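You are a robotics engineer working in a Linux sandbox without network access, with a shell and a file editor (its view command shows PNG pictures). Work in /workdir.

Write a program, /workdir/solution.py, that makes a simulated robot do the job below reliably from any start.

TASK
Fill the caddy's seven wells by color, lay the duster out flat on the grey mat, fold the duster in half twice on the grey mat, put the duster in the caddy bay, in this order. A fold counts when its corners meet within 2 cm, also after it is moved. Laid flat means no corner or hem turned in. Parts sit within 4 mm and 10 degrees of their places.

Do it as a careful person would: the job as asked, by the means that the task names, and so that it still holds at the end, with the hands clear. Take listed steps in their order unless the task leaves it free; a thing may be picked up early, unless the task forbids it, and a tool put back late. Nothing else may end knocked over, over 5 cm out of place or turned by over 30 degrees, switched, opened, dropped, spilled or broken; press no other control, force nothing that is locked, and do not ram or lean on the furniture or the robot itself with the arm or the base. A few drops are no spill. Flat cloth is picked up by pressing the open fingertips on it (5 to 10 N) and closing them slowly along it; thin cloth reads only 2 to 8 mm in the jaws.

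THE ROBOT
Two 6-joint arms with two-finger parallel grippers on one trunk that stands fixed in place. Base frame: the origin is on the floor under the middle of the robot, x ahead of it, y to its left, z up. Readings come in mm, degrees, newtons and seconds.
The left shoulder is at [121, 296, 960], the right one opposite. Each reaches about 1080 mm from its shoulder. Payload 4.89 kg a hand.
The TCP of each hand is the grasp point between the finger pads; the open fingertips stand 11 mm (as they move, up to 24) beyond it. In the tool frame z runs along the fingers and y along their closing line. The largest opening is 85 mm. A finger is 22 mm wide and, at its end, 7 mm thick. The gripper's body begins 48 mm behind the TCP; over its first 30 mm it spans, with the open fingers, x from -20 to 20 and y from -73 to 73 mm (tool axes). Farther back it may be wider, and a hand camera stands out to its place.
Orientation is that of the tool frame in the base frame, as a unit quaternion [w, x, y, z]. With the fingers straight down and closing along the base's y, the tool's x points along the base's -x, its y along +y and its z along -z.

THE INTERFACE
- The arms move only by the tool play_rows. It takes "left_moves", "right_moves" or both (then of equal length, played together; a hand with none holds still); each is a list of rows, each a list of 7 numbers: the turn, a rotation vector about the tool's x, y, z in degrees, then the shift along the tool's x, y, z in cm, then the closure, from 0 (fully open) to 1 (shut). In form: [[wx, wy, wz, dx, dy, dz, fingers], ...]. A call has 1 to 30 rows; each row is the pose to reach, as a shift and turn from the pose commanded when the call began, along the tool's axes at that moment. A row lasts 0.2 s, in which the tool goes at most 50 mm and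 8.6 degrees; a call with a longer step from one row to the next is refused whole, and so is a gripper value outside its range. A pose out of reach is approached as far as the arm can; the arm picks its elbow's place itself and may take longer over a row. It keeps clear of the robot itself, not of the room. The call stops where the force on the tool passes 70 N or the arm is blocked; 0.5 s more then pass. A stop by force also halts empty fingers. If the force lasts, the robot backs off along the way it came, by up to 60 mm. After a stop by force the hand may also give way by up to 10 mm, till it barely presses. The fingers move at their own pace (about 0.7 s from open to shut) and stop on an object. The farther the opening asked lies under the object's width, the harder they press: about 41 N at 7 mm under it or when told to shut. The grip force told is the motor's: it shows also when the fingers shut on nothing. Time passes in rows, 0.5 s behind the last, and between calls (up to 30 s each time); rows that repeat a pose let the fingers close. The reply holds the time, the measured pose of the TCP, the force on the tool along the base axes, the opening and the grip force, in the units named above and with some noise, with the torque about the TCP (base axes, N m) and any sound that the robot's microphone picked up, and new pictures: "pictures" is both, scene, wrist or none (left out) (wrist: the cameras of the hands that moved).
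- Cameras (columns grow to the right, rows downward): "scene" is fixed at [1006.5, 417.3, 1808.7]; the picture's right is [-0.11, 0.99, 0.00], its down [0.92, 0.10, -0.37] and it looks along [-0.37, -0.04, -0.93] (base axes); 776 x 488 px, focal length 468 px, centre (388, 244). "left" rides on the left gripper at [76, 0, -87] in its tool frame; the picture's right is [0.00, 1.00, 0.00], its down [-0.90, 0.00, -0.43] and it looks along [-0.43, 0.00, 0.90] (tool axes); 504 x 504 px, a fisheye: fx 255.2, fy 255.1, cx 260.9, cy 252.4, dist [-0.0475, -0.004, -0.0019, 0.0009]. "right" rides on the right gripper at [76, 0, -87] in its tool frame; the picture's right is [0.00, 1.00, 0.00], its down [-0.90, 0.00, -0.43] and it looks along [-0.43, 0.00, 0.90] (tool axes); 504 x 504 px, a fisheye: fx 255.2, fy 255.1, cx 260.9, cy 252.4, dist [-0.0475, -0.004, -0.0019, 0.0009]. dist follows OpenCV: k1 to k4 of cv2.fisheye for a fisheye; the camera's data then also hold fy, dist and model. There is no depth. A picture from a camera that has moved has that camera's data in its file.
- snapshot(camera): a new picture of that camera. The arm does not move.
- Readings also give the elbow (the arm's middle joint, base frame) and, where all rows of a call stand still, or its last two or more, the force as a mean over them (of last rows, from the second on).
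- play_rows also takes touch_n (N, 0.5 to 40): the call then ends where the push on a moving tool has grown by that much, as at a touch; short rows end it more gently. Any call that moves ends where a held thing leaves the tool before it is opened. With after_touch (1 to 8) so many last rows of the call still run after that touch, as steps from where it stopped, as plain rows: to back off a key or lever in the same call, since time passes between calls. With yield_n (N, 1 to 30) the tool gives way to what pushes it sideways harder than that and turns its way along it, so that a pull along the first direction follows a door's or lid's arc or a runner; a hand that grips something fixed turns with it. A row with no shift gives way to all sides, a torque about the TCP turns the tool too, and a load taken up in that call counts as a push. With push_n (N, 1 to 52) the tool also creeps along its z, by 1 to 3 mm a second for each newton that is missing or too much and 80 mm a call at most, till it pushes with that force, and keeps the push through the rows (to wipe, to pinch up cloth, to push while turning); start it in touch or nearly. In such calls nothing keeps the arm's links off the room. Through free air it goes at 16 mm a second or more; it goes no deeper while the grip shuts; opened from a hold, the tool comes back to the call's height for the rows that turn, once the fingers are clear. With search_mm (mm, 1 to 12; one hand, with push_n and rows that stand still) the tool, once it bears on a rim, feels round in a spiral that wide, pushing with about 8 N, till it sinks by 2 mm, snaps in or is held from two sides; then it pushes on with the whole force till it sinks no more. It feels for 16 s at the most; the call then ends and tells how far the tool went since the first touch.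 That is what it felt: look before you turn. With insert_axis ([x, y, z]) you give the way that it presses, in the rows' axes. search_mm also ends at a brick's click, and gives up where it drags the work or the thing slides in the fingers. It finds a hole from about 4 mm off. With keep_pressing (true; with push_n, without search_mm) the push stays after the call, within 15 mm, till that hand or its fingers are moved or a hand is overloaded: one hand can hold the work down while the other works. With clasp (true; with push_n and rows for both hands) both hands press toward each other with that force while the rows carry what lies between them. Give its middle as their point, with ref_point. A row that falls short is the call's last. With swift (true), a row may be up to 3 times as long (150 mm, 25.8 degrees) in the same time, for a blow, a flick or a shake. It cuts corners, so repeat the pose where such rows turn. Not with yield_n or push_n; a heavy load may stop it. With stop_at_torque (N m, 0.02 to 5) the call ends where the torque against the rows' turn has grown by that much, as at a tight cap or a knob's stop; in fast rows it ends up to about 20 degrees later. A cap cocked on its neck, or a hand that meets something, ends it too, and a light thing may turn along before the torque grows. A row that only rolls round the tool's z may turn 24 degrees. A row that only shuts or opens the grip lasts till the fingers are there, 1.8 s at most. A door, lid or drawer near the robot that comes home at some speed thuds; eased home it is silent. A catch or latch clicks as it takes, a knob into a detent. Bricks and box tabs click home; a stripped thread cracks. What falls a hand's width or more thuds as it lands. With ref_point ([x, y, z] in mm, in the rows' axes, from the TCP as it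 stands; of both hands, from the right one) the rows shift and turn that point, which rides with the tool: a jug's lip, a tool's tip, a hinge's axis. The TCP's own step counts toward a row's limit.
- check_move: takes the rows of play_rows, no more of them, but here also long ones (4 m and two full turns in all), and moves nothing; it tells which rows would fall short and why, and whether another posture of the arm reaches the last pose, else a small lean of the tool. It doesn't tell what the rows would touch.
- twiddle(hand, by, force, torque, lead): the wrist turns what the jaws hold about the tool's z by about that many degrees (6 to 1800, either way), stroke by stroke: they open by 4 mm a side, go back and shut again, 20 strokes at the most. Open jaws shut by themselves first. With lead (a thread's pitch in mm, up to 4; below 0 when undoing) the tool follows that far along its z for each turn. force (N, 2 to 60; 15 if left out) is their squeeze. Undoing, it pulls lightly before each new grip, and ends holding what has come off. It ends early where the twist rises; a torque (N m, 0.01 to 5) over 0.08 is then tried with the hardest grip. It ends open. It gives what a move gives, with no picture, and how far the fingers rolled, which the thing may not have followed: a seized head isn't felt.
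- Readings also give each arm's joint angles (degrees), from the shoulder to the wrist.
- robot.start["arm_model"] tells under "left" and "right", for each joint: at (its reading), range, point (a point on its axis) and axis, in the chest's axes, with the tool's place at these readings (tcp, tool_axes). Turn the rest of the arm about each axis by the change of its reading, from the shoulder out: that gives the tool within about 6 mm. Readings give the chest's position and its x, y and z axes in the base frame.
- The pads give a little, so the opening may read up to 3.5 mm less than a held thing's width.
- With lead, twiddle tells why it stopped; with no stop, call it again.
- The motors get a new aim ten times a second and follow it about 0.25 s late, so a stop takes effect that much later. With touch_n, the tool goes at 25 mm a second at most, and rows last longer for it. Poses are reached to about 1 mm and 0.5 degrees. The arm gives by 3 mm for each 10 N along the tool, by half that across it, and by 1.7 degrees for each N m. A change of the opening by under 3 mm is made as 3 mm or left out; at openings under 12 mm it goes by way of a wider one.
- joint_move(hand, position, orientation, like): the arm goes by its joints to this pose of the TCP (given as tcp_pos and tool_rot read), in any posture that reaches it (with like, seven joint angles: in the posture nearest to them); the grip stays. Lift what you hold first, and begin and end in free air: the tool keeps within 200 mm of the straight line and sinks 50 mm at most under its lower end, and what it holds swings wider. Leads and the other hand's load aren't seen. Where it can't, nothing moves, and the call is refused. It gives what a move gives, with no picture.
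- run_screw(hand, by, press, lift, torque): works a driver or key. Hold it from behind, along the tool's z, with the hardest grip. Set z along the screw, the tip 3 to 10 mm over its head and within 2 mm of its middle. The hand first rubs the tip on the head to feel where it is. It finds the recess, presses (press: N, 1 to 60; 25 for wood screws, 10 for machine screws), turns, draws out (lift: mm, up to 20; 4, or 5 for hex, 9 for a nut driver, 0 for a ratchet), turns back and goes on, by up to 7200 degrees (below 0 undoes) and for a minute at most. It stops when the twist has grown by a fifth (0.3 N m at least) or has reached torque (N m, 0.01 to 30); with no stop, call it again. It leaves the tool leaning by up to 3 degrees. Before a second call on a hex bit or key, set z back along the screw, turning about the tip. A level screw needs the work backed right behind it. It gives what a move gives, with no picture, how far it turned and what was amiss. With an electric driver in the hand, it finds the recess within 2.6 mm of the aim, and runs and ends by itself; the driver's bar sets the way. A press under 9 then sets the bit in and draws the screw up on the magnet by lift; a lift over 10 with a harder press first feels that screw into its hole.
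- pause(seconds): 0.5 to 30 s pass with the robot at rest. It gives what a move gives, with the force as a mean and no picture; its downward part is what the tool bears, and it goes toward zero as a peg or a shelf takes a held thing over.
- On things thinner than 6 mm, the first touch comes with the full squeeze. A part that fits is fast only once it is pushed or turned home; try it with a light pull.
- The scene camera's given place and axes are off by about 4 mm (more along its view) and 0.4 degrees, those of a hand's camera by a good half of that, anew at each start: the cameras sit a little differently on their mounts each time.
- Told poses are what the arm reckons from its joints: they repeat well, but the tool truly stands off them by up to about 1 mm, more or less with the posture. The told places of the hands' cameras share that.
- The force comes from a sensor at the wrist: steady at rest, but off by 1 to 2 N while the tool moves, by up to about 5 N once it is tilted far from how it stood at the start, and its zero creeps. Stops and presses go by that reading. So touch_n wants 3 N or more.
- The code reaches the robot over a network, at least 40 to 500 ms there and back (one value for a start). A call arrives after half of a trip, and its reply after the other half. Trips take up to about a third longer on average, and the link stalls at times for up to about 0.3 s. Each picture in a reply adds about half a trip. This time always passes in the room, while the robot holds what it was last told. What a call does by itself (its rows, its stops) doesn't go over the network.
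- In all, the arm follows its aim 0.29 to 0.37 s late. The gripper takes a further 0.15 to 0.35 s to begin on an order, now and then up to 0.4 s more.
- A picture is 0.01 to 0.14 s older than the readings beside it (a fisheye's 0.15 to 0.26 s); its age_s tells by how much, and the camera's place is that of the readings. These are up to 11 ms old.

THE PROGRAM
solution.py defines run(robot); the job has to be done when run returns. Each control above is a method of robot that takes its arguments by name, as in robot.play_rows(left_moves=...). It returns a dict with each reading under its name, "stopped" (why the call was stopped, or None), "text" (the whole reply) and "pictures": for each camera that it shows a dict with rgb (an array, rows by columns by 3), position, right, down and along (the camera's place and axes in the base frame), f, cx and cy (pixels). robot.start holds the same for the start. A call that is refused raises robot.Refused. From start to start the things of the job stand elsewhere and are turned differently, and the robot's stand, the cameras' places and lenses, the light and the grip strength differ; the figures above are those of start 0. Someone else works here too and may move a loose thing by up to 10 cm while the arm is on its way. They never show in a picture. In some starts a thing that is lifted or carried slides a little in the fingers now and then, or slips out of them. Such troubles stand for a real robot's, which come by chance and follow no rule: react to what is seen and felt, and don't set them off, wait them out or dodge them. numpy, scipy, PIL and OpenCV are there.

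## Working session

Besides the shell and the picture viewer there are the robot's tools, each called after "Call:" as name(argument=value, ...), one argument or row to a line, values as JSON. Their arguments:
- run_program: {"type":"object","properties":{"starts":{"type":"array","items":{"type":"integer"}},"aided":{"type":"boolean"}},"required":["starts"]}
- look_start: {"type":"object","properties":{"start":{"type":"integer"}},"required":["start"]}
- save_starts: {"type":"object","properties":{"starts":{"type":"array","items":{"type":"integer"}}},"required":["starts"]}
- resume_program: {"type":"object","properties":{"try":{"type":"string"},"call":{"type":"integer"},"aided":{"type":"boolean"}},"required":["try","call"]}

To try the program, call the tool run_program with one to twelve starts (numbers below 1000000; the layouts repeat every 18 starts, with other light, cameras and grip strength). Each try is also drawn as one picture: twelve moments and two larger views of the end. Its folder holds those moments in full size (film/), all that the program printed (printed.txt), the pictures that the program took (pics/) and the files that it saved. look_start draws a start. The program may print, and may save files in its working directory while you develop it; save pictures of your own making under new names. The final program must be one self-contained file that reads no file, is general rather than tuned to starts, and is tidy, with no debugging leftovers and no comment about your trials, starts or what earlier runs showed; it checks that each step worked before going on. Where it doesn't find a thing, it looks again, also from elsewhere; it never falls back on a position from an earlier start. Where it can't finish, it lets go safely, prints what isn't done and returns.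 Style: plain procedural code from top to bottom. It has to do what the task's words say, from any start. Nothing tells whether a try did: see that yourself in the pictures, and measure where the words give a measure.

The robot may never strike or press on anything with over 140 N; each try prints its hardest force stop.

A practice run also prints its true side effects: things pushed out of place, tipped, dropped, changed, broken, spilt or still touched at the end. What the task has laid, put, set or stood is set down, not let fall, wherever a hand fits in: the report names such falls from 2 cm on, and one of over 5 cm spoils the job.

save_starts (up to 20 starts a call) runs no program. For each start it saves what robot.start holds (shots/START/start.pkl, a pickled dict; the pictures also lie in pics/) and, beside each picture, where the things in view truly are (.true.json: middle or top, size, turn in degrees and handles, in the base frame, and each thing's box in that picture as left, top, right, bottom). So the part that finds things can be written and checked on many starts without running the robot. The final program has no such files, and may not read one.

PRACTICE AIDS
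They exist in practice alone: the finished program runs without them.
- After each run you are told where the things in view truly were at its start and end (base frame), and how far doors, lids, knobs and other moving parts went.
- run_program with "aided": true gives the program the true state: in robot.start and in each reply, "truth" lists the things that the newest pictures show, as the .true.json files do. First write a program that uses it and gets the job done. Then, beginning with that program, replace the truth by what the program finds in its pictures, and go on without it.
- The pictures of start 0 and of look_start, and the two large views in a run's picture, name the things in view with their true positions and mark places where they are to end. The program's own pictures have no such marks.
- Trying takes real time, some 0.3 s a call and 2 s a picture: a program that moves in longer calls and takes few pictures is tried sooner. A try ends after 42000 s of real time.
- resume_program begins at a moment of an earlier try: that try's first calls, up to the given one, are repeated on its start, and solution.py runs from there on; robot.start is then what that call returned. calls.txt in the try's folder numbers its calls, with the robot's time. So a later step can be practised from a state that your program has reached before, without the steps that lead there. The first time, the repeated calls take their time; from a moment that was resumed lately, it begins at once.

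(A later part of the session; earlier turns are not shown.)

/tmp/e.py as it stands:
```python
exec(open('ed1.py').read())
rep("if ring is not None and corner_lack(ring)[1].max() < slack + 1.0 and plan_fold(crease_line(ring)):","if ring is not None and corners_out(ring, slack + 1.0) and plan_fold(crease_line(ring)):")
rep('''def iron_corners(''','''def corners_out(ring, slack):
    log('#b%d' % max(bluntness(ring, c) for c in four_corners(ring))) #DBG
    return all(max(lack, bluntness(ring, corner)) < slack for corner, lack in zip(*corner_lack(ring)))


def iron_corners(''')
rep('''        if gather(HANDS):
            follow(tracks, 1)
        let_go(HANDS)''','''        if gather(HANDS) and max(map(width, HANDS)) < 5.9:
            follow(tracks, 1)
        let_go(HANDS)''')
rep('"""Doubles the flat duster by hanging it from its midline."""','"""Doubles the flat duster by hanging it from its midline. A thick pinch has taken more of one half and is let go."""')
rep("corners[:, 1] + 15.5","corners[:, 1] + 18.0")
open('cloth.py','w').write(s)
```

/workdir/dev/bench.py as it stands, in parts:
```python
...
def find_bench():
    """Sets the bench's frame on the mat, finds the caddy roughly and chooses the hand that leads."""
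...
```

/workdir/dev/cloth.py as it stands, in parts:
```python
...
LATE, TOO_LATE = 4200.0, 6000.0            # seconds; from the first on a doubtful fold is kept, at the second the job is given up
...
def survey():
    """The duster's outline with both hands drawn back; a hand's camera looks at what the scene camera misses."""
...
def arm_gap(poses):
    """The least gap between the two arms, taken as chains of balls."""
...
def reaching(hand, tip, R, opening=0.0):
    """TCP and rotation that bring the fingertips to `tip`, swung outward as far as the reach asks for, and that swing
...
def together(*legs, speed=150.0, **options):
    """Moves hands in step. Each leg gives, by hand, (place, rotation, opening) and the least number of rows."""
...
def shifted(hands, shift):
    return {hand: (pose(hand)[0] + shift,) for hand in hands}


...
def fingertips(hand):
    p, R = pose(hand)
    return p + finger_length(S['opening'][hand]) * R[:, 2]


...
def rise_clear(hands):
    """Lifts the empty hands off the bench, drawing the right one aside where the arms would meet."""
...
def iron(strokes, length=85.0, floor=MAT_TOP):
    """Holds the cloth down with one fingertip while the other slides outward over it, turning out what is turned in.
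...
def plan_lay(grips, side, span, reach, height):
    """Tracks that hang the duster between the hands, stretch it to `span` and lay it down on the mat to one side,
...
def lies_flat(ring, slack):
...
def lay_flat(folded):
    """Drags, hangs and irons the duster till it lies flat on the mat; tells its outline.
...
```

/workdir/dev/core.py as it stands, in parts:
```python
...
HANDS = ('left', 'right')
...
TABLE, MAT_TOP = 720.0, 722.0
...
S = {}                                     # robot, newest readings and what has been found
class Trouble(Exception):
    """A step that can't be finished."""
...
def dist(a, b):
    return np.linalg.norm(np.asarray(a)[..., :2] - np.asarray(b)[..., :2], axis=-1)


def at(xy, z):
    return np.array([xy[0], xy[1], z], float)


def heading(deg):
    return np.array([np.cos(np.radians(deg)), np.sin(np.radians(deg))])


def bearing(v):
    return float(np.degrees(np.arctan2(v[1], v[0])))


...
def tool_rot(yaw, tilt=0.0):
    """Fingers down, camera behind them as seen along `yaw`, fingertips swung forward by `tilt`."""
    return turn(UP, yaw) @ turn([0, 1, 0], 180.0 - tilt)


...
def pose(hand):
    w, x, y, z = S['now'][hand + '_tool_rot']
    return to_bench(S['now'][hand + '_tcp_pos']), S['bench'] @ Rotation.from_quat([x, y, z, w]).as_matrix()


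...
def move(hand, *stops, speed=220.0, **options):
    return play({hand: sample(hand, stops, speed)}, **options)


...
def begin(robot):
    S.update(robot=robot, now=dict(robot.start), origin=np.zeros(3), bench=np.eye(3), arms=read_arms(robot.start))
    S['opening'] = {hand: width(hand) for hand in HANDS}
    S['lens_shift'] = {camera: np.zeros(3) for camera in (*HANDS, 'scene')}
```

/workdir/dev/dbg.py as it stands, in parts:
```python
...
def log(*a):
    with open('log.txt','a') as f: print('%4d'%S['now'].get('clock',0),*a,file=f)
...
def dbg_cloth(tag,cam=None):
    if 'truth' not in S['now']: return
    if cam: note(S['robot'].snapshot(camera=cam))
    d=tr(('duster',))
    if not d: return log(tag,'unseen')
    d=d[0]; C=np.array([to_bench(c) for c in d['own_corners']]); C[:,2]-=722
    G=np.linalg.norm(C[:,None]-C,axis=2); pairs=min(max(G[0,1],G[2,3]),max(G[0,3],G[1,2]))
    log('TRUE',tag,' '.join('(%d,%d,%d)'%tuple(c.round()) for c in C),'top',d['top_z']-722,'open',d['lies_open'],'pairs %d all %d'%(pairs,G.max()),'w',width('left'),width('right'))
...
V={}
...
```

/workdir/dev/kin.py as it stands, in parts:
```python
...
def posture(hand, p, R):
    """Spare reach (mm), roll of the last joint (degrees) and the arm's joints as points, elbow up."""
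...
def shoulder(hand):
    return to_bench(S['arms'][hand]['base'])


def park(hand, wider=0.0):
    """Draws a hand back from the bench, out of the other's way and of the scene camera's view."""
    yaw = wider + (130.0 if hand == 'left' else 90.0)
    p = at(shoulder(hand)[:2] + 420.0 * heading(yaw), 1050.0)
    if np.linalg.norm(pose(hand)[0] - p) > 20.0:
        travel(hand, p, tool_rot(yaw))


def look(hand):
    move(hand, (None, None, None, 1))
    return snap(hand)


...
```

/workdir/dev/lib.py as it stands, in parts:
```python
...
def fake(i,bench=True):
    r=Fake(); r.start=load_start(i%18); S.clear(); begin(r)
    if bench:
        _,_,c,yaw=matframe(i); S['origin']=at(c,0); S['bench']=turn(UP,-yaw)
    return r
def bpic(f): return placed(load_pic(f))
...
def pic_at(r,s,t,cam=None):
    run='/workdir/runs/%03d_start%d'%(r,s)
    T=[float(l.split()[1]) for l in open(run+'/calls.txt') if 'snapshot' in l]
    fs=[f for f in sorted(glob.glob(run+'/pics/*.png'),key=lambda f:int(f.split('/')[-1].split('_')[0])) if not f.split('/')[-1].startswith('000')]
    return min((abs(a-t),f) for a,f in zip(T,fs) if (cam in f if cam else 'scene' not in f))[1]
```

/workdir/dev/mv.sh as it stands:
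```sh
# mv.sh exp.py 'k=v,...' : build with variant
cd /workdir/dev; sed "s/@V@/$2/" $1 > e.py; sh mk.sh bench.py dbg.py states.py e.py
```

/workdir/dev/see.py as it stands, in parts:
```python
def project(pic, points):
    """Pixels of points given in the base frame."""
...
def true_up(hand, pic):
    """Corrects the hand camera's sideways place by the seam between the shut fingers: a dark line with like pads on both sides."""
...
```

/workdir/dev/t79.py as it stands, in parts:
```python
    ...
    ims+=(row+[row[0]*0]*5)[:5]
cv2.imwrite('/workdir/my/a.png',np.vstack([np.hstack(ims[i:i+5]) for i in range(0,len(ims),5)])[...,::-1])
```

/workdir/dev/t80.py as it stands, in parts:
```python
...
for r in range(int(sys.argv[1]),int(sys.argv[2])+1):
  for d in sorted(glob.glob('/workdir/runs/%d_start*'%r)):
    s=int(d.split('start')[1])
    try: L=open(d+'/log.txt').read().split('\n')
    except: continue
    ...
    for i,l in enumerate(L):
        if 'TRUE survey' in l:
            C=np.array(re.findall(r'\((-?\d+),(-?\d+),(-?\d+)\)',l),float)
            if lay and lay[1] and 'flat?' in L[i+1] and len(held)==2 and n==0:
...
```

```bash
cd /workdir/dev; cat mk.sh; sed -n 1,40p lib.py; python3 - <<'E'
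from lib import *
fake(245)
for hand,xy in (('right',(150,-130)),('right',(-56,-175)),('right',(-76,-178)),('right',(-49,-193)),('right',(-30,-200)),('left',(-100,83)),('left',(90,120))):
    for yaw in (-80,100):
        p,R,sw=reaching(hand,at(xy,722.),tool_rot(yaw)); print(hand,xy,yaw,dist(xy,shoulder(hand)).round(),sw,posture(hand,p,R)[1].round())
E
```

```text
cd /workdir/dev; cat core.py kin.py see.py parts.py cloth.py "$@" > ../solution.py; python3 -m py_compile ../solution.py
import sys,glob,re
sys.path.insert(0,'/workdir/dev')
from util import load_start,truth,load_pic,ortho,save,grid
for _f in ('core','kin','see','parts','cloth'): exec(open('/workdir/dev/%s.py'%_f).read())
np.set_printoptions(precision=2,suppress=True,linewidth=170)
def matframe(i):
    m=[x for x in truth(i%18) if x['name']=='grey mat'][0]; c=np.array(m['top'][:2]); E=np.array([heading(m['yaw']),heading(m['yaw']+90)])
    return (lambda x,y: c+np.array([x,y])@E),(lambda p:E@(np.array(p[:2])-c)),c,m['yaw']
def pics(run,kind='wrist'):
    fs=sorted(glob.glob(run+'/pics/*.png'),key=lambda f:int(f.split('/')[-1].split('_')[0]))
    return [f for f in fs if ('scene' in f)==(kind=='scene') and not f.split('/')[-1].startswith('000')]
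class Fake: pass
def fake(i,bench=True):
    r=Fake(); r.start=load_start(i%18); S.clear(); begin(r)
    if bench:
        _,_,c,yaw=matframe(i); S['origin']=at(c,0); S['bench']=turn(UP,-yaw)
    return r
def bpic(f): return placed(load_pic(f))
def log(*a): print(*a)
np.set_printoptions(legacy='1.25')
def pic_at(r,s,t,cam=None):
    run='/workdir/runs/%03d_start%d'%(r,s)
    T=[float(l.split()[1]) for l in open(run+'/calls.txt') if 'snapshot' in l]
    fs=[f for f in sorted(glob.glob(run+'/pics/*.png'),key=lambda f:int(f.split('/')[-1].split('_')[0])) if not f.split('/')[-1].startswith('000')]
    return min((abs(a-t),f) for a,f in zip(T,fs) if (cam in f if cam else 'scene' not in f))[1]
right (150, -130) -80 937.0 inf -172.0
right (150, -130) 100 937.0 9 8.0
right (-56, -175) -80 953.0 inf 175.0
right (-56, -175) 100 953.0 12 -5.0
right (-76, -178) -80 958.0 inf 174.0
right (-76, -178) 100 958.0 12 -6.0
right (-49, -193) -80 934.0 inf 175.0
right (-49, -193) 100 934.0 6 -5.0
right (-30, -200) -80 920.0 inf 176.0
right (-30, -200) 100 920.0 3 -4.0
left (-100, 83) -80 571.0 0 -165.0
left (-100, 83) 100 571.0 0 15.0
left (90, 120) -80 687.0 0 -149.0
left (90, 120) 100 687.0 0 31.0
```

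```bash
cd /workdir/dev; cp cloth.py old_cloth_16.txt; cp parts.py old_parts_16.txt; cat > x1.py <<'E'

_hem_grip=hem_grip
def hem_grip(corner, along, other):
    xy,c=_hem_grip(corner, along, other)
    if corner[1]<-40: xy=xy+along*[0,11,22,0][V['v']]
    return xy,c
def lay_frame():
    return (-86.0, np.array([38.0, -58.0])) if V['v']==3 else (-80.0, np.array([14.0, -30.0]))
def dc(tag):
    dbg_cloth(tag+' tip %s'%fingertips('right').round(),'right')
def lay_hem_down(tracks, ahead):
    ends, S['ironed'] = {hand: fingertips(hand)[:2] for hand in HANDS}, ahead
    dc('down')
    together(({hand: (pose(hand)[0] + at(18.0 * ahead, -5.0), None, 40.0) for hand in HANDS}, 5),
             (shifted(HANDS, at(28.0 * ahead, -5.0)), 3), (shifted(HANDS, at(28.0 * ahead, 35.0)), 2))
    dc('free')
    rotation = {hand: reaching(hand, at(ends[hand] + 20.0 * ahead, MAT_TOP), tracks[hand][-1][1])[1] for hand in HANDS}
    for back in (55.0, 25.0):
        iron({hand: (ends[hand] - back * ahead, ahead, rotation[hand]) for hand in HANDS})
        dc('iron')
    rise_clear(HANDS)
    for hand in HANDS:
        park(hand, 35.0 * (S['oblique'] and hand == 'left'))
    lies_flat(survey(),10.)
    raise Trouble('x')
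def run(robot):
    begin(robot)
    V.update(@V@); V['v']=int(robot.start['pictures']['scene']['position'][0] * 10) % 4; log('# V',V['v']); globals().update(TOO_LATE=200)
    try:
        find_bench()
        for h in HANDS: park(h); move(h,(None,None,0.0,5)); true_up(h,look(h))
        lay_flat(False)
    except Trouble: pass
E
sh mv.sh x1.py ''; python3 -c "
D={0,2,4,5,8,11,13,17}
print([s for s in range(246,330) if s%18 in D])"
```

```text
[247, 251, 252, 254, 256, 257, 260, 263, 265, 269, 270, 272, 274, 275, 278, 281, 283, 287, 288, 290, 292, 293, 296, 299, 301, 305, 306, 308, 310, 311, 314, 317, 319, 323, 324, 326, 328, 329]
```

Call:
run_program(
  starts=[234,239,242,245,236,238,229,233,227,224,221,220],
  aided=true,
)

```text
start 234: the program ran to its end; ended at 230 s after 82 calls; force stops 0; side effects: none; picture: runs/161_start234/film.png
truly, at the start (base frame, mm): paint pot middle [902.0, 544.0, 746.0], turned -174.0 degrees; paint pot middle [1018.0, 430.0, 746.0], turned 88.0 degrees; paint pot middle [834.0, 450.0, 746.0], turned -53.0 degrees; wax stick middle [976.0, 555.0, 745.0], turned -111.0 degrees; wax stick middle [899.0, 426.0, 745.0], turned 79.0 degrees; wax stick middle [957.0, 597.0, 745.0], turned 116.0 degrees; wax stick middle [907.0, 341.0, 745.0], turned 9.0 degrees; duster middle [750.0, 270.0, 736.0], its own corners [[678.0, 295.0, 721.0], [650.0, 208.0, 721.0], [849.0, 327.0, 722.0], [785.0, 398.0, 722.0]], 35% lying open; grey mat top [582.0, 547.0, 722.0], turned -45.0 degrees; caddy bay top [862.0, 108.0, 726.0], turned -45.0 degrees; work shorts middle [310.0, 776.0, 746.0], its own corners (two of the hem, then the upper outer ends) [[384.0, 811.0, 721.0], [265.0, 680.0, 721.0], [314.0, 787.0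, 741.0], [342.0, 773.0, 748.0]], the middle of its top edge [389.0, 798.0, 744.0], 21% lying open
truly, at the end (base frame, mm): paint pot middle [902.0, 544.0, 746.0], turned -174.0 degrees; paint pot middle [1018.0, 430.0, 746.0], turned 88.0 degrees; paint pot middle [834.0, 450.0, 746.0], turned -53.0 degrees; wax stick middle [976.0, 555.0, 745.0], turned -111.0 degrees; wax stick middle [899.0, 426.0, 745.0], turned 79.0 degrees; wax stick middle [957.0, 597.0, 745.0], turned 116.0 degrees; wax stick middle [907.0, 341.0, 745.0], turned 9.0 degrees; duster middle [574.0, 472.0, 724.0], its own corners [[367.0, 463.0, 730.0], [561.0, 675.0, 723.0], [785.0, 480.0, 729.0], [578.0, 268.0, 723.0]], 97% lying open; grey mat top [582.0, 547.0, 722.0], turned -45.0 degrees; caddy bay top [862.0, 108.0, 726.0], turned -45.0 degrees; folded work shorts middle [71.0, 1007.0, 744.0], turned -44.0 degrees; folded work shorts middle [63.0, 1006.0, 728.0], turned -46.0 degrees; work shorts middle [310.0, 776.0, 746.0], its own corners (two of the hem, then the upper outer ends) [[384.0, 811.0, 721.0], [265.0, 680.0, 721.0], [314.0, 787.0, 741.0], [342.0, 773.0, 748.0]], the middle of its top edge [389.0, 798.0, 744.0], 21% lying open

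start 239: the program ran to its end; ended at 142 s after 60 calls; force stops 0; side effects: none; picture: runs/161_start239/film.png
truly, at the start (base frame, mm): paint pot middle [936.0, 420.0, 746.0], turned 73.0 degrees; paint pot middle [863.0, 345.0, 746.0], turned -86.0 degrees; paint pot middle [847.0, 467.0, 746.0], turned -79.0 degrees; wax stick middle [1041.0, 483.0, 745.0], turned 9.0 degrees; wax stick middle [928.0, 497.0, 745.0], turned 20.0 degrees; wax stick middle [898.0, 585.0, 745.0], turned -138.0 degrees; wax stick middle [793.0, 375.0, 745.0], turned -44.0 degrees; duster middle [707.0, 240.0, 736.0], its own corners [[630.0, 251.0, 721.0], [630.0, 160.0, 721.0], [795.0, 314.0, 721.0], [693.0, 366.0, 722.0]], 36% lying open; grey mat top [582.0, 547.0, 722.0], turned -45.0 degrees; caddy bay top [862.0, 108.0, 726.0], turned -45.0 degrees; work shorts middle [310.0, 776.0, 746.0], its own corners (two of the hem, then the upper outer ends) [[384.0, 811.0, 721.0], [265.0, 680.0, 721.0], [314.0, 787.0, 741.0], [342.0, 773.0, 748.0]], the middle of its top edge [389.0, 798.0, 744.0], 21% lying open
truly, at the end (base frame, mm): paint pot middle [936.0, 420.0, 746.0], turned 73.0 degrees; paint pot middle [863.0, 345.0, 746.0], turned -86.0 degrees; paint pot middle [847.0, 467.0, 746.0], turned -79.0 degrees; wax stick middle [1041.0, 483.0, 745.0], turned 9.0 degrees; wax stick middle [928.0, 497.0, 745.0], turned 20.0 degrees; wax stick middle [898.0, 585.0, 745.0], turned -138.0 degrees; wax stick middle [793.0, 375.0, 745.0], turned -44.0 degrees; duster middle [528.0, 513.0, 724.0], its own corners [[542.0, 309.0, 727.0], [347.0, 499.0, 740.0], [532.0, 684.0, 747.0], [732.0, 537.0, 723.0]], 89% lying open; grey mat top [582.0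, 547.0, 722.0], turned -45.0 degrees; caddy bay top [862.0, 108.0, 726.0], turned -45.0 degrees; folded work shorts middle [71.0, 1007.0, 744.0], turned -44.0 degrees; folded work shorts middle [63.0, 1006.0, 728.0], turned -46.0 degrees; work shorts middle [310.0, 776.0, 746.0], its own corners (two of the hem, then the upper outer ends) [[384.0, 811.0, 721.0], [265.0, 680.0, 721.0], [314.0, 787.0, 741.0], [342.0, 773.0, 748.0]], the middle of its top edge [389.0, 798.0, 744.0], 21% lying open

start 242: the program ran to its end; ended at 211 s after 80 calls; force stops 0; side effects: none; picture: runs/161_start242/film.png
truly, at the start (base frame, mm): paint pot middle [954.0, 484.0, 746.0], turned 107.0 degrees; paint pot middle [877.0, 432.0, 746.0], turned 144.0 degrees; paint pot middle [829.0, 476.0, 746.0], turned -65.0 degrees; wax stick middle [841.0, 364.0, 745.0], turned 125.0 degrees; wax stick middle [800.0, 432.0, 745.0], turned -42.0 degrees; wax stick middle [1023.0, 472.0, 745.0], turned 164.0 degrees; wax stick middle [812.0, 393.0, 745.0], turned -44.0 degrees; duster middle [708.0, 234.0, 736.0], its own corners [[627.0, 238.0, 721.0], [631.0, 159.0, 721.0], [794.0, 302.0, 721.0], [736.0, 354.0, 722.0]], 32% lying open; grey mat top [582.0, 547.0, 722.0], turned -45.0 degrees; caddy bay top [862.0, 108.0, 726.0], turned -45.0 degrees; work shorts middle [310.0, 776.0, 746.0], its own corners (two of the hem, then the upper outer ends) [[384.0, 811.0, 721.0], [265.0, 680.0, 721.0], [314.0, 787.0, 741.0], [342.0, 773.0, 748.0]], the middle of its top edge [389.0, 798.0, 744.0], 21% lying open
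truly, at the end (base frame, mm): paint pot middle [954.0, 484.0, 746.0], turned 107.0 degrees; paint pot middle [877.0, 432.0, 746.0], turned 144.0 degrees; paint pot middle [829.0, 476.0, 746.0], turned -65.0 degrees; wax stick middle [841.0, 364.0, 745.0], turned 125.0 degrees; wax stick middle [800.0, 432.0, 745.0], turned -42.0 degrees; wax stick middle [1023.0, 472.0, 745.0], turned 164.0 degrees; wax stick middle [812.0, 393.0, 745.0], turned -44.0 degrees; duster middle [566.0, 477.0, 723.0], its own corners [[582.0, 279.0, 724.0], [365.0, 463.0, 735.0], [551.0, 684.0, 725.0], [760.0, 489.0, 726.0]], 98% lying open; grey mat top [582.0, 547.0, 722.0], turned -45.0 degrees; caddy bay top [862.0, 108.0, 726.0], turned -45.0 degrees; folded work shorts middle [71.0, 1007.0, 744.0], turned -44.0 degrees; folded work shorts middle [63.0, 1006.0, 728.0], turned -46.0 degrees; work shorts middle [310.0, 776.0, 746.0], its own corners (two of the hem, then the upper outer ends) [[384.0, 811.0, 721.0], [265.0, 680.0, 721.0], [314.0, 787.0, 741.0], [342.0, 773.0, 748.0]], the middle of its top edge [389.0, 798.0, 744.0], 21% lying open

start 245: the program ran to its end; ended at 132 s after 60 calls; force stops 0; side effects: none; picture: runs/161_start245/film.png
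truly, at the start (base frame, mm): paint pot middle [878.0, 428.0, 746.0], turned -40.0 degrees; paint pot middle [924.0, 493.0, 746.0], turned 109.0 degrees; paint pot middle [976.0, 416.0, 746.0], turned 28.0 degrees; wax stick middle [830.0, 451.0, 745.0], turned 123.0 degrees; wax stick middle [1029.0, 340.0, 745.0], turned 178.0 degrees; wax stick middle [796.0, 419.0, 745.0], turned 172.0 degrees; wax stick middle [864.0, 327.0, 745.0], turned -44.0 degrees; duster middle [693.0, 249.0, 733.0], its own corners [[626.0, 272.0, 721.0], [609.0, 181.0, 721.0], [793.0, 318.0, 722.0], [709.0, 378.0, 722.0]], 37% lying open; grey mat top [582.0, 547.0, 722.0], turned -45.0 degrees; caddy bay top [862.0, 108.0, 726.0], turned -45.0 degrees; work shorts middle [310.0, 776.0, 746.0], its own corners (two of the hem, then the upper outer ends) [[384.0, 811.0, 721.0], [265.0, 680.0, 721.0], [314.0, 787.0, 741.0], [342.0, 773.0, 748.0]], the middle of its top edge [389.0, 798.0, 744.0], 21% lying open
truly, at the end (base frame, mm): paint pot middle [878.0, 428.0, 746.0], turned -40.0 degrees; paint pot middle [924.0, 493.0, 746.0], turned 109.0 degrees; paint pot middle [976.0, 416.0, 746.0], turned 28.0 degrees; wax stick middle [830.0, 451.0, 745.0], turned 123.0 degrees; wax stick middle [1029.0, 340.0, 745.0], turned 178.0 degrees; wax stick middle [796.0, 419.0, 745.0], turned 172.0 degrees; wax stick middle [864.0, 327.0, 745.0], turned -44.0 degrees; duster middle [547.0, 525.0, 723.0], its own corners [[591.0, 320.0, 727.0], [347.0, 485.0, 731.0], [499.0, 725.0, 731.0], [749.0, 572.0, 723.0]], 98% lying open; grey mat top [582.0, 547.0, 722.0], turned -45.0 degrees; caddy bay top [862.0, 108.0, 726.0], turned -45.0 degrees; folded work shorts middle [71.0, 1007.0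, 744.0], turned -44.0 degrees; folded work shorts middle [63.0, 1006.0, 728.0], turned -46.0 degrees; work shorts middle [310.0, 776.0, 746.0], its own corners (two of the hem, then the upper outer ends) [[384.0, 811.0, 721.0], [265.0, 680.0, 721.0], [314.0, 787.0, 741.0], [342.0, 773.0, 748.0]], the middle of its top edge [389.0, 798.0, 744.0], 21% lying open

start 236: the program ran to its end; ended at 140 s after 61 calls; force stops 0; side effects: none; picture: runs/161_start236/film.png
truly, at the start (base frame, mm): paint pot middle [976.0, 505.0, 746.0], turned -54.0 degrees; paint pot middle [882.0, 413.0, 746.0], turned -129.0 degrees; paint pot middle [1037.0, 422.0, 746.0], turned 6.0 degrees; wax stick middle [801.0, 396.0, 745.0], turned -110.0 degrees; wax stick middle [822.0, 462.0, 745.0], turned 156.0 degrees; wax stick middle [890.0, 506.0, 745.0], turned -163.0 degrees; wax stick middle [864.0, 334.0, 745.0], turned 61.0 degrees; duster middle [702.0, 249.0, 734.0], its own corners [[645.0, 282.0, 721.0], [618.0, 176.0, 721.0], [809.0, 311.0, 722.0], [704.0, 382.0, 722.0]], 36% lying open; grey mat top [582.0, 547.0, 722.0], turned -45.0 degrees; caddy bay top [862.0, 108.0, 726.0], turned -45.0 degrees; work shorts middle [310.0, 776.0, 746.0], its own corners (two of the hem, then the upper outer ends) [[384.0, 811.0, 721.0], [265.0, 680.0, 721.0], [314.0, 787.0, 741.0], [342.0, 773.0, 748.0]], the middle of its top edge [389.0, 798.0, 744.0], 21% lying open
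truly, at the end (base frame, mm): paint pot middle [976.0, 505.0, 746.0], turned -54.0 degrees; paint pot middle [882.0, 413.0, 746.0], turned -129.0 degrees; paint pot middle [1037.0, 422.0, 746.0], turned 6.0 degrees; wax stick middle [801.0, 396.0, 745.0], turned -110.0 degrees; wax stick middle [822.0, 462.0, 745.0], turned 156.0 degrees; wax stick middle [890.0, 506.0, 745.0], turned -163.0 degrees; wax stick middle [864.0, 334.0, 745.0], turned 61.0 degrees; duster middle [563.0, 522.0, 723.0], its own corners [[606.0, 318.0, 726.0], [361.0, 484.0, 723.0], [512.0, 721.0, 731.0], [761.0, 568.0, 723.0]], 98% lying open; grey mat top [582.0, 547.0, 722.0], turned -45.0 degrees; caddy bay top [862.0, 108.0, 726.0], turned -45.0 degrees; folded work shorts middle [71.0, 1007.0, 744.0], turned -44.0 degrees; folded work shorts middle [63.0, 1006.0, 728.0], turned -46.0 degrees; work shorts middle [310.0, 776.0, 746.0], its own corners (two of the hem, then the upper outer ends) [[384.0, 811.0, 721.0], [265.0, 680.0, 721.0], [314.0, 787.0, 741.0], [342.0, 773.0, 748.0]], the middle of its top edge [389.0, 798.0, 744.0], 21% lying open

start 238: the program ran to its end; ended at 118 s after 60 calls; force stops 0; side effects: none; picture: runs/161_start238/film.png
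truly, at the start (base frame, mm): paint pot middle [943.0, 476.0, 746.0], turned 171.0 degrees; paint pot middle [767.0, 414.0, 746.0], turned -110.0 degrees; paint pot middle [876.0, 512.0, 746.0], turned -42.0 degrees; wax stick middle [897.0, 418.0, 745.0], turned -79.0 degrees; wax stick middle [1024.0, 444.0, 745.0], turned -57.0 degrees; wax stick middle [818.0, 451.0, 745.0], turned 143.0 degrees; wax stick middle [993.0, 343.0, 745.0], turned 149.0 degrees; duster middle [702.0, 254.0, 734.0], its own corners [[618.0, 275.0, 721.0], [609.0, 188.0, 721.0], [796.0, 315.0, 721.0], [699.0, 380.0, 728.0]], 37% lying open; grey mat top [582.0, 547.0, 722.0], turned -45.0 degrees; caddy bay top [862.0, 108.0, 726.0], turned -45.0 degrees; work shorts middle [310.0, 776.0, 746.0], its own corners (two of the hem, then the upper outer ends) [[384.0, 811.0, 721.0], [265.0, 680.0, 721.0], [314.0, 787.0, 741.0], [342.0, 773.0, 748.0]], the middle of its top edge [389.0, 798.0, 744.0], 21% lying open
truly, at the end (base frame, mm): paint pot middle [943.0, 476.0, 746.0], turned 171.0 degrees; paint pot middle [767.0, 414.0, 746.0], turned -110.0 degrees; paint pot middle [876.0, 512.0, 746.0], turned -42.0 degrees; wax stick middle [897.0, 418.0, 745.0], turned -79.0 degrees; wax stick middle [1024.0, 444.0, 745.0], turned -57.0 degrees; wax stick middle [818.0, 451.0, 745.0], turned 143.0 degrees; wax stick middle [993.0, 343.0, 745.0], turned 149.0 degrees; duster middle [567.0, 516.0, 723.0], its own corners [[607.0, 310.0, 726.0], [365.0, 480.0, 725.0], [520.0, 720.0, 729.0], [768.0, 559.0, 723.0]], 98% lying open; grey mat top [582.0, 547.0, 722.0], turned -45.0 degrees; caddy bay top [862.0, 108.0, 726.0], turned -45.0 degrees; folded work shorts middle [71.0, 1007.0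, 744.0], turned -44.0 degrees; folded work shorts middle [63.0, 1006.0, 728.0], turned -46.0 degrees; work shorts middle [310.0, 776.0, 746.0], its own corners (two of the hem, then the upper outer ends) [[384.0, 811.0, 721.0], [265.0, 680.0, 721.0], [314.0, 787.0, 741.0], [342.0, 773.0, 748.0]], the middle of its top edge [389.0, 798.0, 744.0], 21% lying open

start 229: the program ran to its end; ended at 131 s after 60 calls; force stops 0; side effects: none; picture: runs/161_start229/film.png
truly, at the start (base frame, mm): paint pot middle [918.0, 485.0, 746.0], turned 63.0 degrees; paint pot middle [1021.0, 385.0, 746.0], turned 161.0 degrees; paint pot middle [913.0, 379.0, 746.0], turned 136.0 degrees; wax stick middle [815.0, 363.0, 745.0], turned -50.0 degrees; wax stick middle [863.0, 449.0, 745.0], turned 92.0 degrees; wax stick middle [769.0, 385.0, 745.0], turned -51.0 degrees; wax stick middle [809.0, 424.0, 745.0], turned -178.0 degrees; duster middle [693.0, 235.0, 735.0], its own corners [[622.0, 258.0, 721.0], [614.0, 168.0, 720.0], [805.0, 282.0, 722.0], [725.0, 358.0, 722.0]], 35% lying open; grey mat top [582.0, 547.0, 722.0], turned -45.0 degrees; caddy bay top [862.0, 108.0, 726.0], turned -45.0 degrees
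truly, at the end (base frame, mm): paint pot middle [918.0, 485.0, 746.0], turned 63.0 degrees; paint pot middle [1021.0, 385.0, 746.0], turned 161.0 degrees; paint pot middle [913.0, 379.0, 746.0], turned 136.0 degrees; wax stick middle [815.0, 363.0, 745.0], turned -50.0 degrees; wax stick middle [863.0, 449.0, 745.0], turned 92.0 degrees; wax stick middle [769.0, 385.0, 745.0], turned -51.0 degrees; wax stick middle [809.0, 424.0, 745.0], turned -178.0 degrees; duster middle [557.0, 483.0, 723.0], its own corners [[572.0, 277.0, 729.0], [360.0, 479.0, 723.0], [533.0, 689.0, 727.0], [763.0, 502.0, 723.0]], 98% lying open; grey mat top [582.0, 547.0, 722.0], turned -45.0 degrees; caddy bay top [862.0, 108.0, 726.0], turned -45.0 degrees; folded work shorts middle [71.0, 1007.0, 744.0], turned -44.0 degrees; folded work shorts middle [63.0, 1006.0, 728.0], turned -46.0 degrees; work shorts middle [310.0, 776.0, 746.0], its own corners (two of the hem, then the upper outer ends) [[384.0, 811.0, 721.0], [265.0, 680.0, 721.0], [314.0, 787.0, 741.0], [342.0, 773.0, 748.0]], the middle of its top edge [389.0, 798.0, 744.0], 21% lying open

start 233: the program ran to its end; ended at 235 s after 93 calls; force stops 0; side effects: none; picture: runs/161_start233/film.png
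truly, at the start (base frame, mm): paint pot middle [833.0, 389.0, 746.0], turned -99.0 degrees; paint pot middle [912.0, 368.0, 746.0], turned 2.0 degrees; paint pot middle [917.0, 500.0, 746.0], turned -123.0 degrees; wax stick middle [863.0, 464.0, 745.0], turned -153.0 degrees; wax stick middle [904.0, 440.0, 745.0], turned -104.0 degrees; wax stick middle [1037.0, 457.0, 745.0], turned 47.0 degrees; wax stick middle [991.0, 475.0, 745.0], turned 53.0 degrees; duster middle [696.0, 246.0, 734.0], its own corners [[641.0, 277.0, 721.0], [607.0, 188.0, 721.0], [794.0, 305.0, 722.0], [713.0, 374.0, 722.0]], 35% lying open; grey mat top [582.0, 547.0, 722.0], turned -45.0 degrees; caddy bay top [862.0, 108.0, 726.0], turned -45.0 degrees
truly, at the end (base frame, mm): paint pot middle [833.0, 389.0, 746.0], turned -99.0 degrees; paint pot middle [912.0, 368.0, 746.0], turned 2.0 degrees; paint pot middle [917.0, 500.0, 746.0], turned -123.0 degrees; wax stick middle [863.0, 464.0, 745.0], turned -153.0 degrees; wax stick middle [904.0, 440.0, 745.0], turned -104.0 degrees; wax stick middle [1037.0, 457.0, 745.0], turned 47.0 degrees; wax stick middle [991.0, 475.0, 745.0], turned 53.0 degrees; duster middle [583.0, 470.0, 724.0], its own corners [[382.0, 462.0, 723.0], [585.0, 294.0, 722.0], [785.0, 472.0, 723.0], [543.0, 637.0, 723.0]], 90% lying open; grey mat top [582.0, 547.0, 722.0], turned -45.0 degrees; caddy bay top [862.0, 108.0, 726.0], turned -45.0 degrees; touch-up caddy middle [906.0, 152.0, 738.0], turned -45.0 degrees

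start 227: the program ran to its end; ended at 362 s after 141 calls; force stops 0; side effects: none; picture: runs/161_start227/film.png
truly, at the start (base frame, mm): paint pot middle [878.0, 428.0, 746.0], turned -40.0 degrees; paint pot middle [924.0, 493.0, 746.0], turned 109.0 degrees; paint pot middle [976.0, 416.0, 746.0], turned 28.0 degrees; wax stick middle [830.0, 451.0, 745.0], turned 123.0 degrees; wax stick middle [1029.0, 340.0, 745.0], turned 178.0 degrees; wax stick middle [796.0, 419.0, 745.0], turned 172.0 degrees; wax stick middle [864.0, 327.0, 745.0], turned -44.0 degrees; duster middle [693.0, 249.0, 733.0], its own corners [[626.0, 272.0, 721.0], [609.0, 181.0, 721.0], [793.0, 318.0, 722.0], [709.0, 378.0, 722.0]], 37% lying open; grey mat top [582.0, 547.0, 722.0], turned -45.0 degrees; caddy bay top [862.0, 108.0, 726.0], turned -45.0 degrees
truly, at the end (base frame, mm): paint pot middle [878.0, 428.0, 746.0], turned -40.0 degrees; paint pot middle [924.0, 493.0, 746.0], turned 109.0 degrees; paint pot middle [976.0, 416.0, 746.0], turned 28.0 degrees; wax stick middle [830.0, 451.0, 745.0], turned 123.0 degrees; wax stick middle [1029.0, 340.0, 745.0], turned 178.0 degrees; wax stick middle [796.0, 419.0, 745.0], turned 172.0 degrees; wax stick middle [864.0, 327.0, 745.0], turned -44.0 degrees; duster middle [555.0, 551.0, 724.0], its own corners [[356.0, 499.0, 723.0], [495.0, 693.0, 744.0], [749.0, 622.0, 725.0], [617.0, 361.0, 726.0]], 94% lying open; grey mat top [582.0, 547.0, 722.0], turned -45.0 degrees; caddy bay top [862.0, 108.0, 726.0], turned -45.0 degrees; folded work shorts middle [71.0, 1007.0, 744.0], turned -44.0 degrees; folded work shorts middle [63.0, 1006.0, 728.0], turned -46.0 degrees; work shorts middle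 [310.0, 776.0, 746.0], its own corners (two of the hem, then the upper outer ends) [[384.0, 811.0, 721.0], [265.0, 680.0, 721.0], [314.0, 787.0, 741.0], [342.0, 773.0, 748.0]], the middle of its top edge [389.0, 798.0, 744.0], 21% lying open

start 224: the program ran to its end; ended at 205 s after 80 calls; force stops 0; side effects: none; picture: runs/161_start224/film.png
truly, at the start (base frame, mm): paint pot middle [954.0, 484.0, 746.0], turned 107.0 degrees; paint pot middle [877.0, 432.0, 746.0], turned 144.0 degrees; paint pot middle [829.0, 476.0, 746.0], turned -65.0 degrees; wax stick middle [841.0, 364.0, 745.0], turned 125.0 degrees; wax stick middle [800.0, 432.0, 745.0], turned -42.0 degrees; wax stick middle [1023.0, 472.0, 745.0], turned 164.0 degrees; wax stick middle [812.0, 393.0, 745.0], turned -44.0 degrees; duster middle [708.0, 234.0, 736.0], its own corners [[627.0, 238.0, 721.0], [631.0, 159.0, 721.0], [794.0, 302.0, 721.0], [736.0, 354.0, 722.0]], 32% lying open; grey mat top [582.0, 547.0, 722.0], turned -45.0 degrees; caddy bay top [862.0, 108.0, 726.0], turned -45.0 degrees
truly, at the end (base frame, mm): paint pot middle [954.0, 484.0, 746.0], turned 107.0 degrees; paint pot middle [877.0, 432.0, 746.0], turned 144.0 degrees; paint pot middle [829.0, 476.0, 746.0], turned -65.0 degrees; wax stick middle [841.0, 364.0, 745.0], turned 125.0 degrees; wax stick middle [800.0, 432.0, 745.0], turned -42.0 degrees; wax stick middle [1023.0, 472.0, 745.0], turned 164.0 degrees; wax stick middle [812.0, 393.0, 745.0], turned -44.0 degrees; duster middle [538.0, 473.0, 723.0], its own corners [[331.0, 475.0, 722.0], [543.0, 268.0, 722.0], [746.0, 485.0, 723.0], [523.0, 678.0, 723.0]], 97% lying open; grey mat top [582.0, 547.0, 722.0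], turned -45.0 degrees; caddy bay top [862.0, 108.0, 726.0], turned -45.0 degrees; folded work shorts middle [71.0, 1007.0, 744.0], turned -44.0 degrees; folded work shorts middle [63.0, 1006.0, 728.0], turned -46.0 degrees; work shorts middle [310.0, 776.0, 746.0], its own corners (two of the hem, then the upper outer ends) [[384.0, 811.0, 721.0], [265.0, 680.0, 721.0], [314.0, 787.0, 741.0], [342.0, 773.0, 748.0]], the middle of its top edge [389.0, 798.0, 744.0], 21% lying open

start 221: the program ran to its end; ended at 124 s after 60 calls; force stops 0; side effects: none; picture: runs/161_start221/film.png
truly, at the start (base frame, mm): paint pot middle [936.0, 420.0, 746.0], turned 73.0 degrees; paint pot middle [863.0, 345.0, 746.0], turned -86.0 degrees; paint pot middle [847.0, 467.0, 746.0], turned -79.0 degrees; wax stick middle [1041.0, 483.0, 745.0], turned 9.0 degrees; wax stick middle [928.0, 497.0, 745.0], turned 20.0 degrees; wax stick middle [898.0, 585.0, 745.0], turned -138.0 degrees; wax stick middle [793.0, 375.0, 745.0], turned -44.0 degrees; duster middle [707.0, 240.0, 736.0], its own corners [[630.0, 251.0, 721.0], [630.0, 160.0, 721.0], [795.0, 314.0, 721.0], [693.0, 366.0, 722.0]], 36% lying open; grey mat top [582.0, 547.0, 722.0], turned -45.0 degrees; caddy bay top [862.0, 108.0, 726.0], turned -45.0 degrees; work shorts middle [310.0, 776.0, 746.0], its own corners (two of the hem, then the upper outer ends) [[384.0, 811.0, 721.0], [265.0, 680.0, 721.0], [314.0, 787.0, 741.0], [342.0, 773.0, 748.0]], the middle of its top edge [389.0, 798.0, 744.0], 21% lying open
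truly, at the end (base frame, mm): paint pot middle [936.0, 420.0, 746.0], turned 73.0 degrees; paint pot middle [863.0, 345.0, 746.0], turned -86.0 degrees; paint pot middle [847.0, 467.0, 746.0], turned -79.0 degrees; wax stick middle [1041.0, 483.0, 745.0], turned 9.0 degrees; wax stick middle [928.0, 497.0, 745.0], turned 20.0 degrees; wax stick middle [898.0, 585.0, 745.0], turned -138.0 degrees; wax stick middle [793.0, 375.0, 745.0], turned -44.0 degrees; duster middle [561.0, 465.0, 723.0], its own corners [[574.0, 257.0, 727.0], [377.0, 458.0, 723.0], [537.0, 669.0, 726.0], [758.0, 478.0, 738.0]], 97% lying open; grey mat top [582.0, 547.0, 722.0], turned -45.0 degrees; caddy bay top [862.0, 108.0, 726.0], turned -45.0 degrees; folded work shorts middle [71.0, 1007.0, 744.0], turned -44.0 degrees; folded work shorts middle [63.0, 1006.0, 728.0], turned -46.0 degrees; work shorts middle [310.0, 776.0, 746.0], its own corners (two of the hem, then the upper outer ends) [[384.0, 811.0, 721.0], [265.0, 680.0, 721.0], [314.0, 787.0, 741.0], [342.0, 773.0, 748.0]], the middle of its top edge [389.0, 798.0, 744.0], 21% lying open

start 220: the program ran to its end; ended at 126 s after 60 calls; force stops 0; side effects: none; picture: runs/161_start220/film.png
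truly, at the start (base frame, mm): paint pot middle [943.0, 476.0, 746.0], turned 171.0 degrees; paint pot middle [767.0, 414.0, 746.0], turned -110.0 degrees; paint pot middle [876.0, 512.0, 746.0], turned -42.0 degrees; wax stick middle [897.0, 418.0, 745.0], turned -79.0 degrees; wax stick middle [1024.0, 444.0, 745.0], turned -57.0 degrees; wax stick middle [818.0, 451.0, 745.0], turned 143.0 degrees; wax stick middle [993.0, 343.0, 745.0], turned 149.0 degrees; duster middle [702.0, 254.0, 734.0], its own corners [[618.0, 275.0, 721.0], [609.0, 188.0, 721.0], [796.0, 315.0, 721.0], [699.0, 380.0, 728.0]], 37% lying open; grey mat top [582.0, 547.0, 722.0], turned -45.0 degrees; caddy bay top [862.0, 108.0, 726.0], turned -45.0 degrees
truly, at the end (base frame, mm): paint pot middle [943.0, 476.0, 746.0], turned 171.0 degrees; paint pot middle [767.0, 414.0, 746.0], turned -110.0 degrees; paint pot middle [876.0, 512.0, 746.0], turned -42.0 degrees; wax stick middle [897.0, 418.0, 745.0], turned -79.0 degrees; wax stick middle [1024.0, 444.0, 745.0], turned -57.0 degrees; wax stick middle [818.0, 451.0, 745.0], turned 143.0 degrees; wax stick middle [993.0, 343.0, 745.0], turned 149.0 degrees; duster middle [561.0, 505.0, 723.0], its own corners [[589.0, 300.0, 723.0], [372.0, 483.0, 723.0], [527.0, 707.0, 723.0], [767.0, 538.0, 723.0]], 99% lying open; grey mat top [582.0, 547.0, 722.0], turned -45.0 degrees; caddy bay top [862.0, 108.0, 726.0], turned -45.0 degrees; folded work shorts middle [71.0, 1007.0, 744.0], turned -44.0 degrees; folded work shorts middle [63.0, 1006.0, 728.0], turned -46.0 degrees; work shorts middle [310.0, 776.0, 746.0], its own corners (two of the hem, then the upper outer ends) [[384.0, 811.0, 721.0], [265.0, 680.0, 721.0], [314.0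, 787.0, 741.0], [342.0, 773.0, 748.0]], the middle of its top edge [389.0, 798.0, 744.0], 21% lying open
```

```bash
cd /workdir/dev; cat > t81.py <<'E'
import sys
from lib import *
r=int(sys.argv[1]); rows=[]
for d in sorted(glob.glob('/workdir/runs/%d_start*'%r)):
    s=int(d.split('start')[1]); L=open(d+'/log.txt').read().split('\n'); v=L[0].split()[-1]; fake(s); o=''; row=[]; k=None
    for l in L:
        m=re.search(r'TRUE (down|free|iron) tip \[([^\]]*)\]',l)
        if m and 'unseen' not in l:
            tip=np.array(m[2].split(),float); C=np.array(re.findall(r'\((-?\d+),(-?\d+),(-?\d+)\)',l),float)
            if m[1]=='down': t0=tip.copy(); t0[2]=0; k=dist(C,tip).argmin()
            o+=' %s%s'%(m[1][0],(C[k]-t0).astype(int).tolist())
            pic=bpic(pic_at(r,s,int(l.split()[0]),'right')); u,w=project(pic,C[k]+[12,12,722]).astype(int)
            im=cv2.resize(cv2.copyMakeBorder(pic['rgb'],60,60,60,60,0)[w:w+120,u:u+120],(200,200),interpolation=cv2.INTER_CUBIC); cv2.putText(im,'%d v%s %s'%(s,v,m[1]),(2,12),0,0.45,(255,0,255),1); row.append(im)
        if 'TRUE survey' in l and k is not None:
            C=np.array(re.findall(r'\((-?\d+),(-?\d+),(-?\d+)\)',l),float); o+=' k%d short %d'%(k,298-(dist(C[k],C[k-1])+dist(C[k],C[(k+1)%4]))/2)
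        if 'flat?' in l and k is not None: o+=l[10:]
    print(v,s,o)
    if len(row)==4: rows.append((v,np.hstack(row)))
rows=[x[1] for x in sorted(rows,key=lambda x:x[0])]; rows+=[rows[0]*0]*(len(rows)%2)
cv2.imwrite('/workdir/my/a.png',np.vstack([np.hstack(rows[i:i+2]) for i in range(0,len(rows),2)])[...,::-1])
E
python3 t81.py 161 | sort
```

```text
0 233 
0 236  d[16, -17, 6] f[14, -15, 11] i[-46, -18, 1] i[-48, -23, 1] k1 short 9 0.969 [295. 295. 290. 291.] [4.  8.1 0.5 1.9] 5.6
0 238  d[13, -12, 1] f[8, -12, 10] i[-50, -14, 5] i[-51, -26, 3] k1 short 7 0.971 [293. 295. 292. 292.] [3.  4.6 0.6 2.5] 3.4
1 220  d[16, -22, 1] f[1, -21, 16] i[-53, -12, 1] i[-52, -18, 1] k1 short 19 0.979 [294. 294. 296. 294.] [ 1.5  3.9  5.6 11.3] 7.2
1 227  d[4, -23, 23] f[-2, -22, 22] i[-32, -31, 10] i[-66, -31, 1] k0 short 31 0.926 [290. 297. 287. 282.] [ 5.9  5.4  8.6 25.5] 18.3
2 245  d[26, -30, 12] f[-1, -34, 22] i[-54, -44, 17] i[-60, -50, 9] k1 short 8 0.986 [298. 299. 290. 297.] [4.3 6.  0.9 2.8] 4.7
3 221  d[11, -15, 2] f[0, -10, 19] i[-31, 7, 11] i[-41, -1, 1] k1 short 24 0.963 [297. 295. 287. 294.] [ 2.7 15.9  2.  12.7] 10.3
3 224  d[16, -19, 8] f[0, -23, 3] i[-30, -15, 19] i[-79, -19, 0] k0 short 10 0.971 [295. 302. 284. 294.] [4.9 6.5 4.7 1.3] 4.6
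3 229  d[11, -16, 1] f[10, -15, 9] i[-17, 4, 21] i[-50, -8, 1] k1 short 15 0.96 [296. 296. 288. 290.] [ 3.   6.9  0.4 13.4] 9.0
3 234  d[15, -10, 6] f[9, -10, 1] i[-41, -6, 15] i[-58, -9, 8] k0 short 10 0.975 [303. 300. 285. 289.] [5.3 5.6 6.2 6.6] 4.8
3 239  d[12, -16, 3] f[1, -6, 18] i[-40, 3, 17] i[-90, -3, 48] k1 short 31 0.887 [296. 270. 296. 260.] [2.4 5.1 3.2 0.8] 3.3
3 242  d[12, -16, 3] f[9, -6, 10] i[-39, -5, 14] i[-47, -11, 13] k1 short 11 0.957 [288. 298. 300. 286.] [ 8.  17.2  4.2  4.2] 11.4
```

View /workdir/my/a.png

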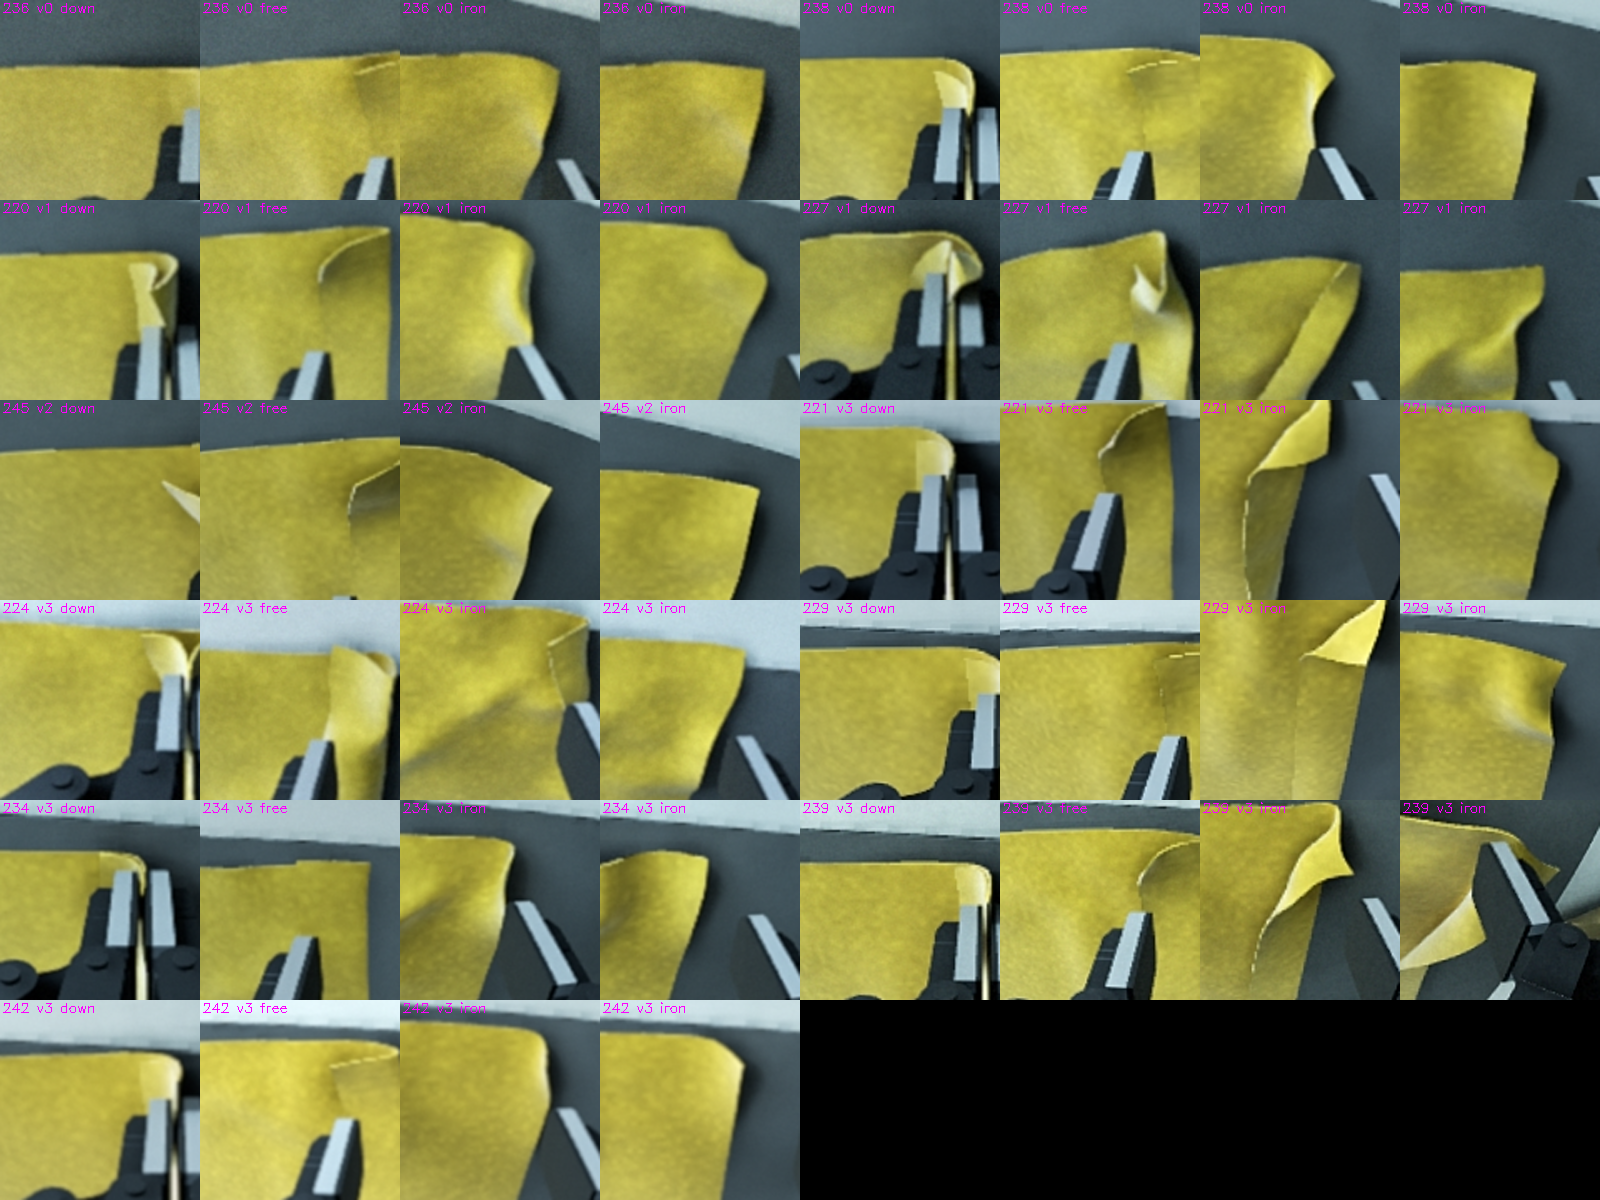

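```bash
cd /workdir/dev; python3 - <<'E'
from lib import *
for s in (245,1,6,9):
  fake(s); S['oblique']=s==245; S['lead']='left' if s==245 else 'right'; S['caddy']=np.array([508.,42.]),0.
  yaw,c=lay_frame()
  for side in (1,-1):
    ahead=heading(yaw+90*side)
    grips={h:(c-120*ahead+sg*131*heading(yaw),bearing(ahead)) for h,sg in zip(HANDS,(-1,1))}
    tr,_=plan_lay(grips,side,262,94,290)
    if not tr: print(s,side,None); continue
    out=[]
    for off in (0,15,25,35,45,55):
      P={h:reaching(h,at(tr[h][-1][0][:2]-sg*off*heading(yaw),722),tr[h][-1][1])[:2] for h,sg in zip(HANDS,(-1,1))}
      out.append(round(arm_gap(P)))
    print(s,side,[round(bearing(-tr[h][-1][1][:,0])) for h in HANDS],out)
E
```

```text
245 1 None
245 -1 [100, 100] [50, 56, 60, 66, 65, 51]
1 1 [0, 180] [162, 132, 112, 92, 72, 52]
1 -1 [0, -180] [162, 132, 112, 92, 72, 52]
6 1 [0, 180] [162, 132, 112, 92, 72, 52]
6 -1 [0, -180] [162, 132, 112, 92, 72, 52]
9 1 [0, 180] [162, 132, 112, 92, 79, 66]
9 -1 [0, -180] [162, 132, 112, 92, 72, 52]
```

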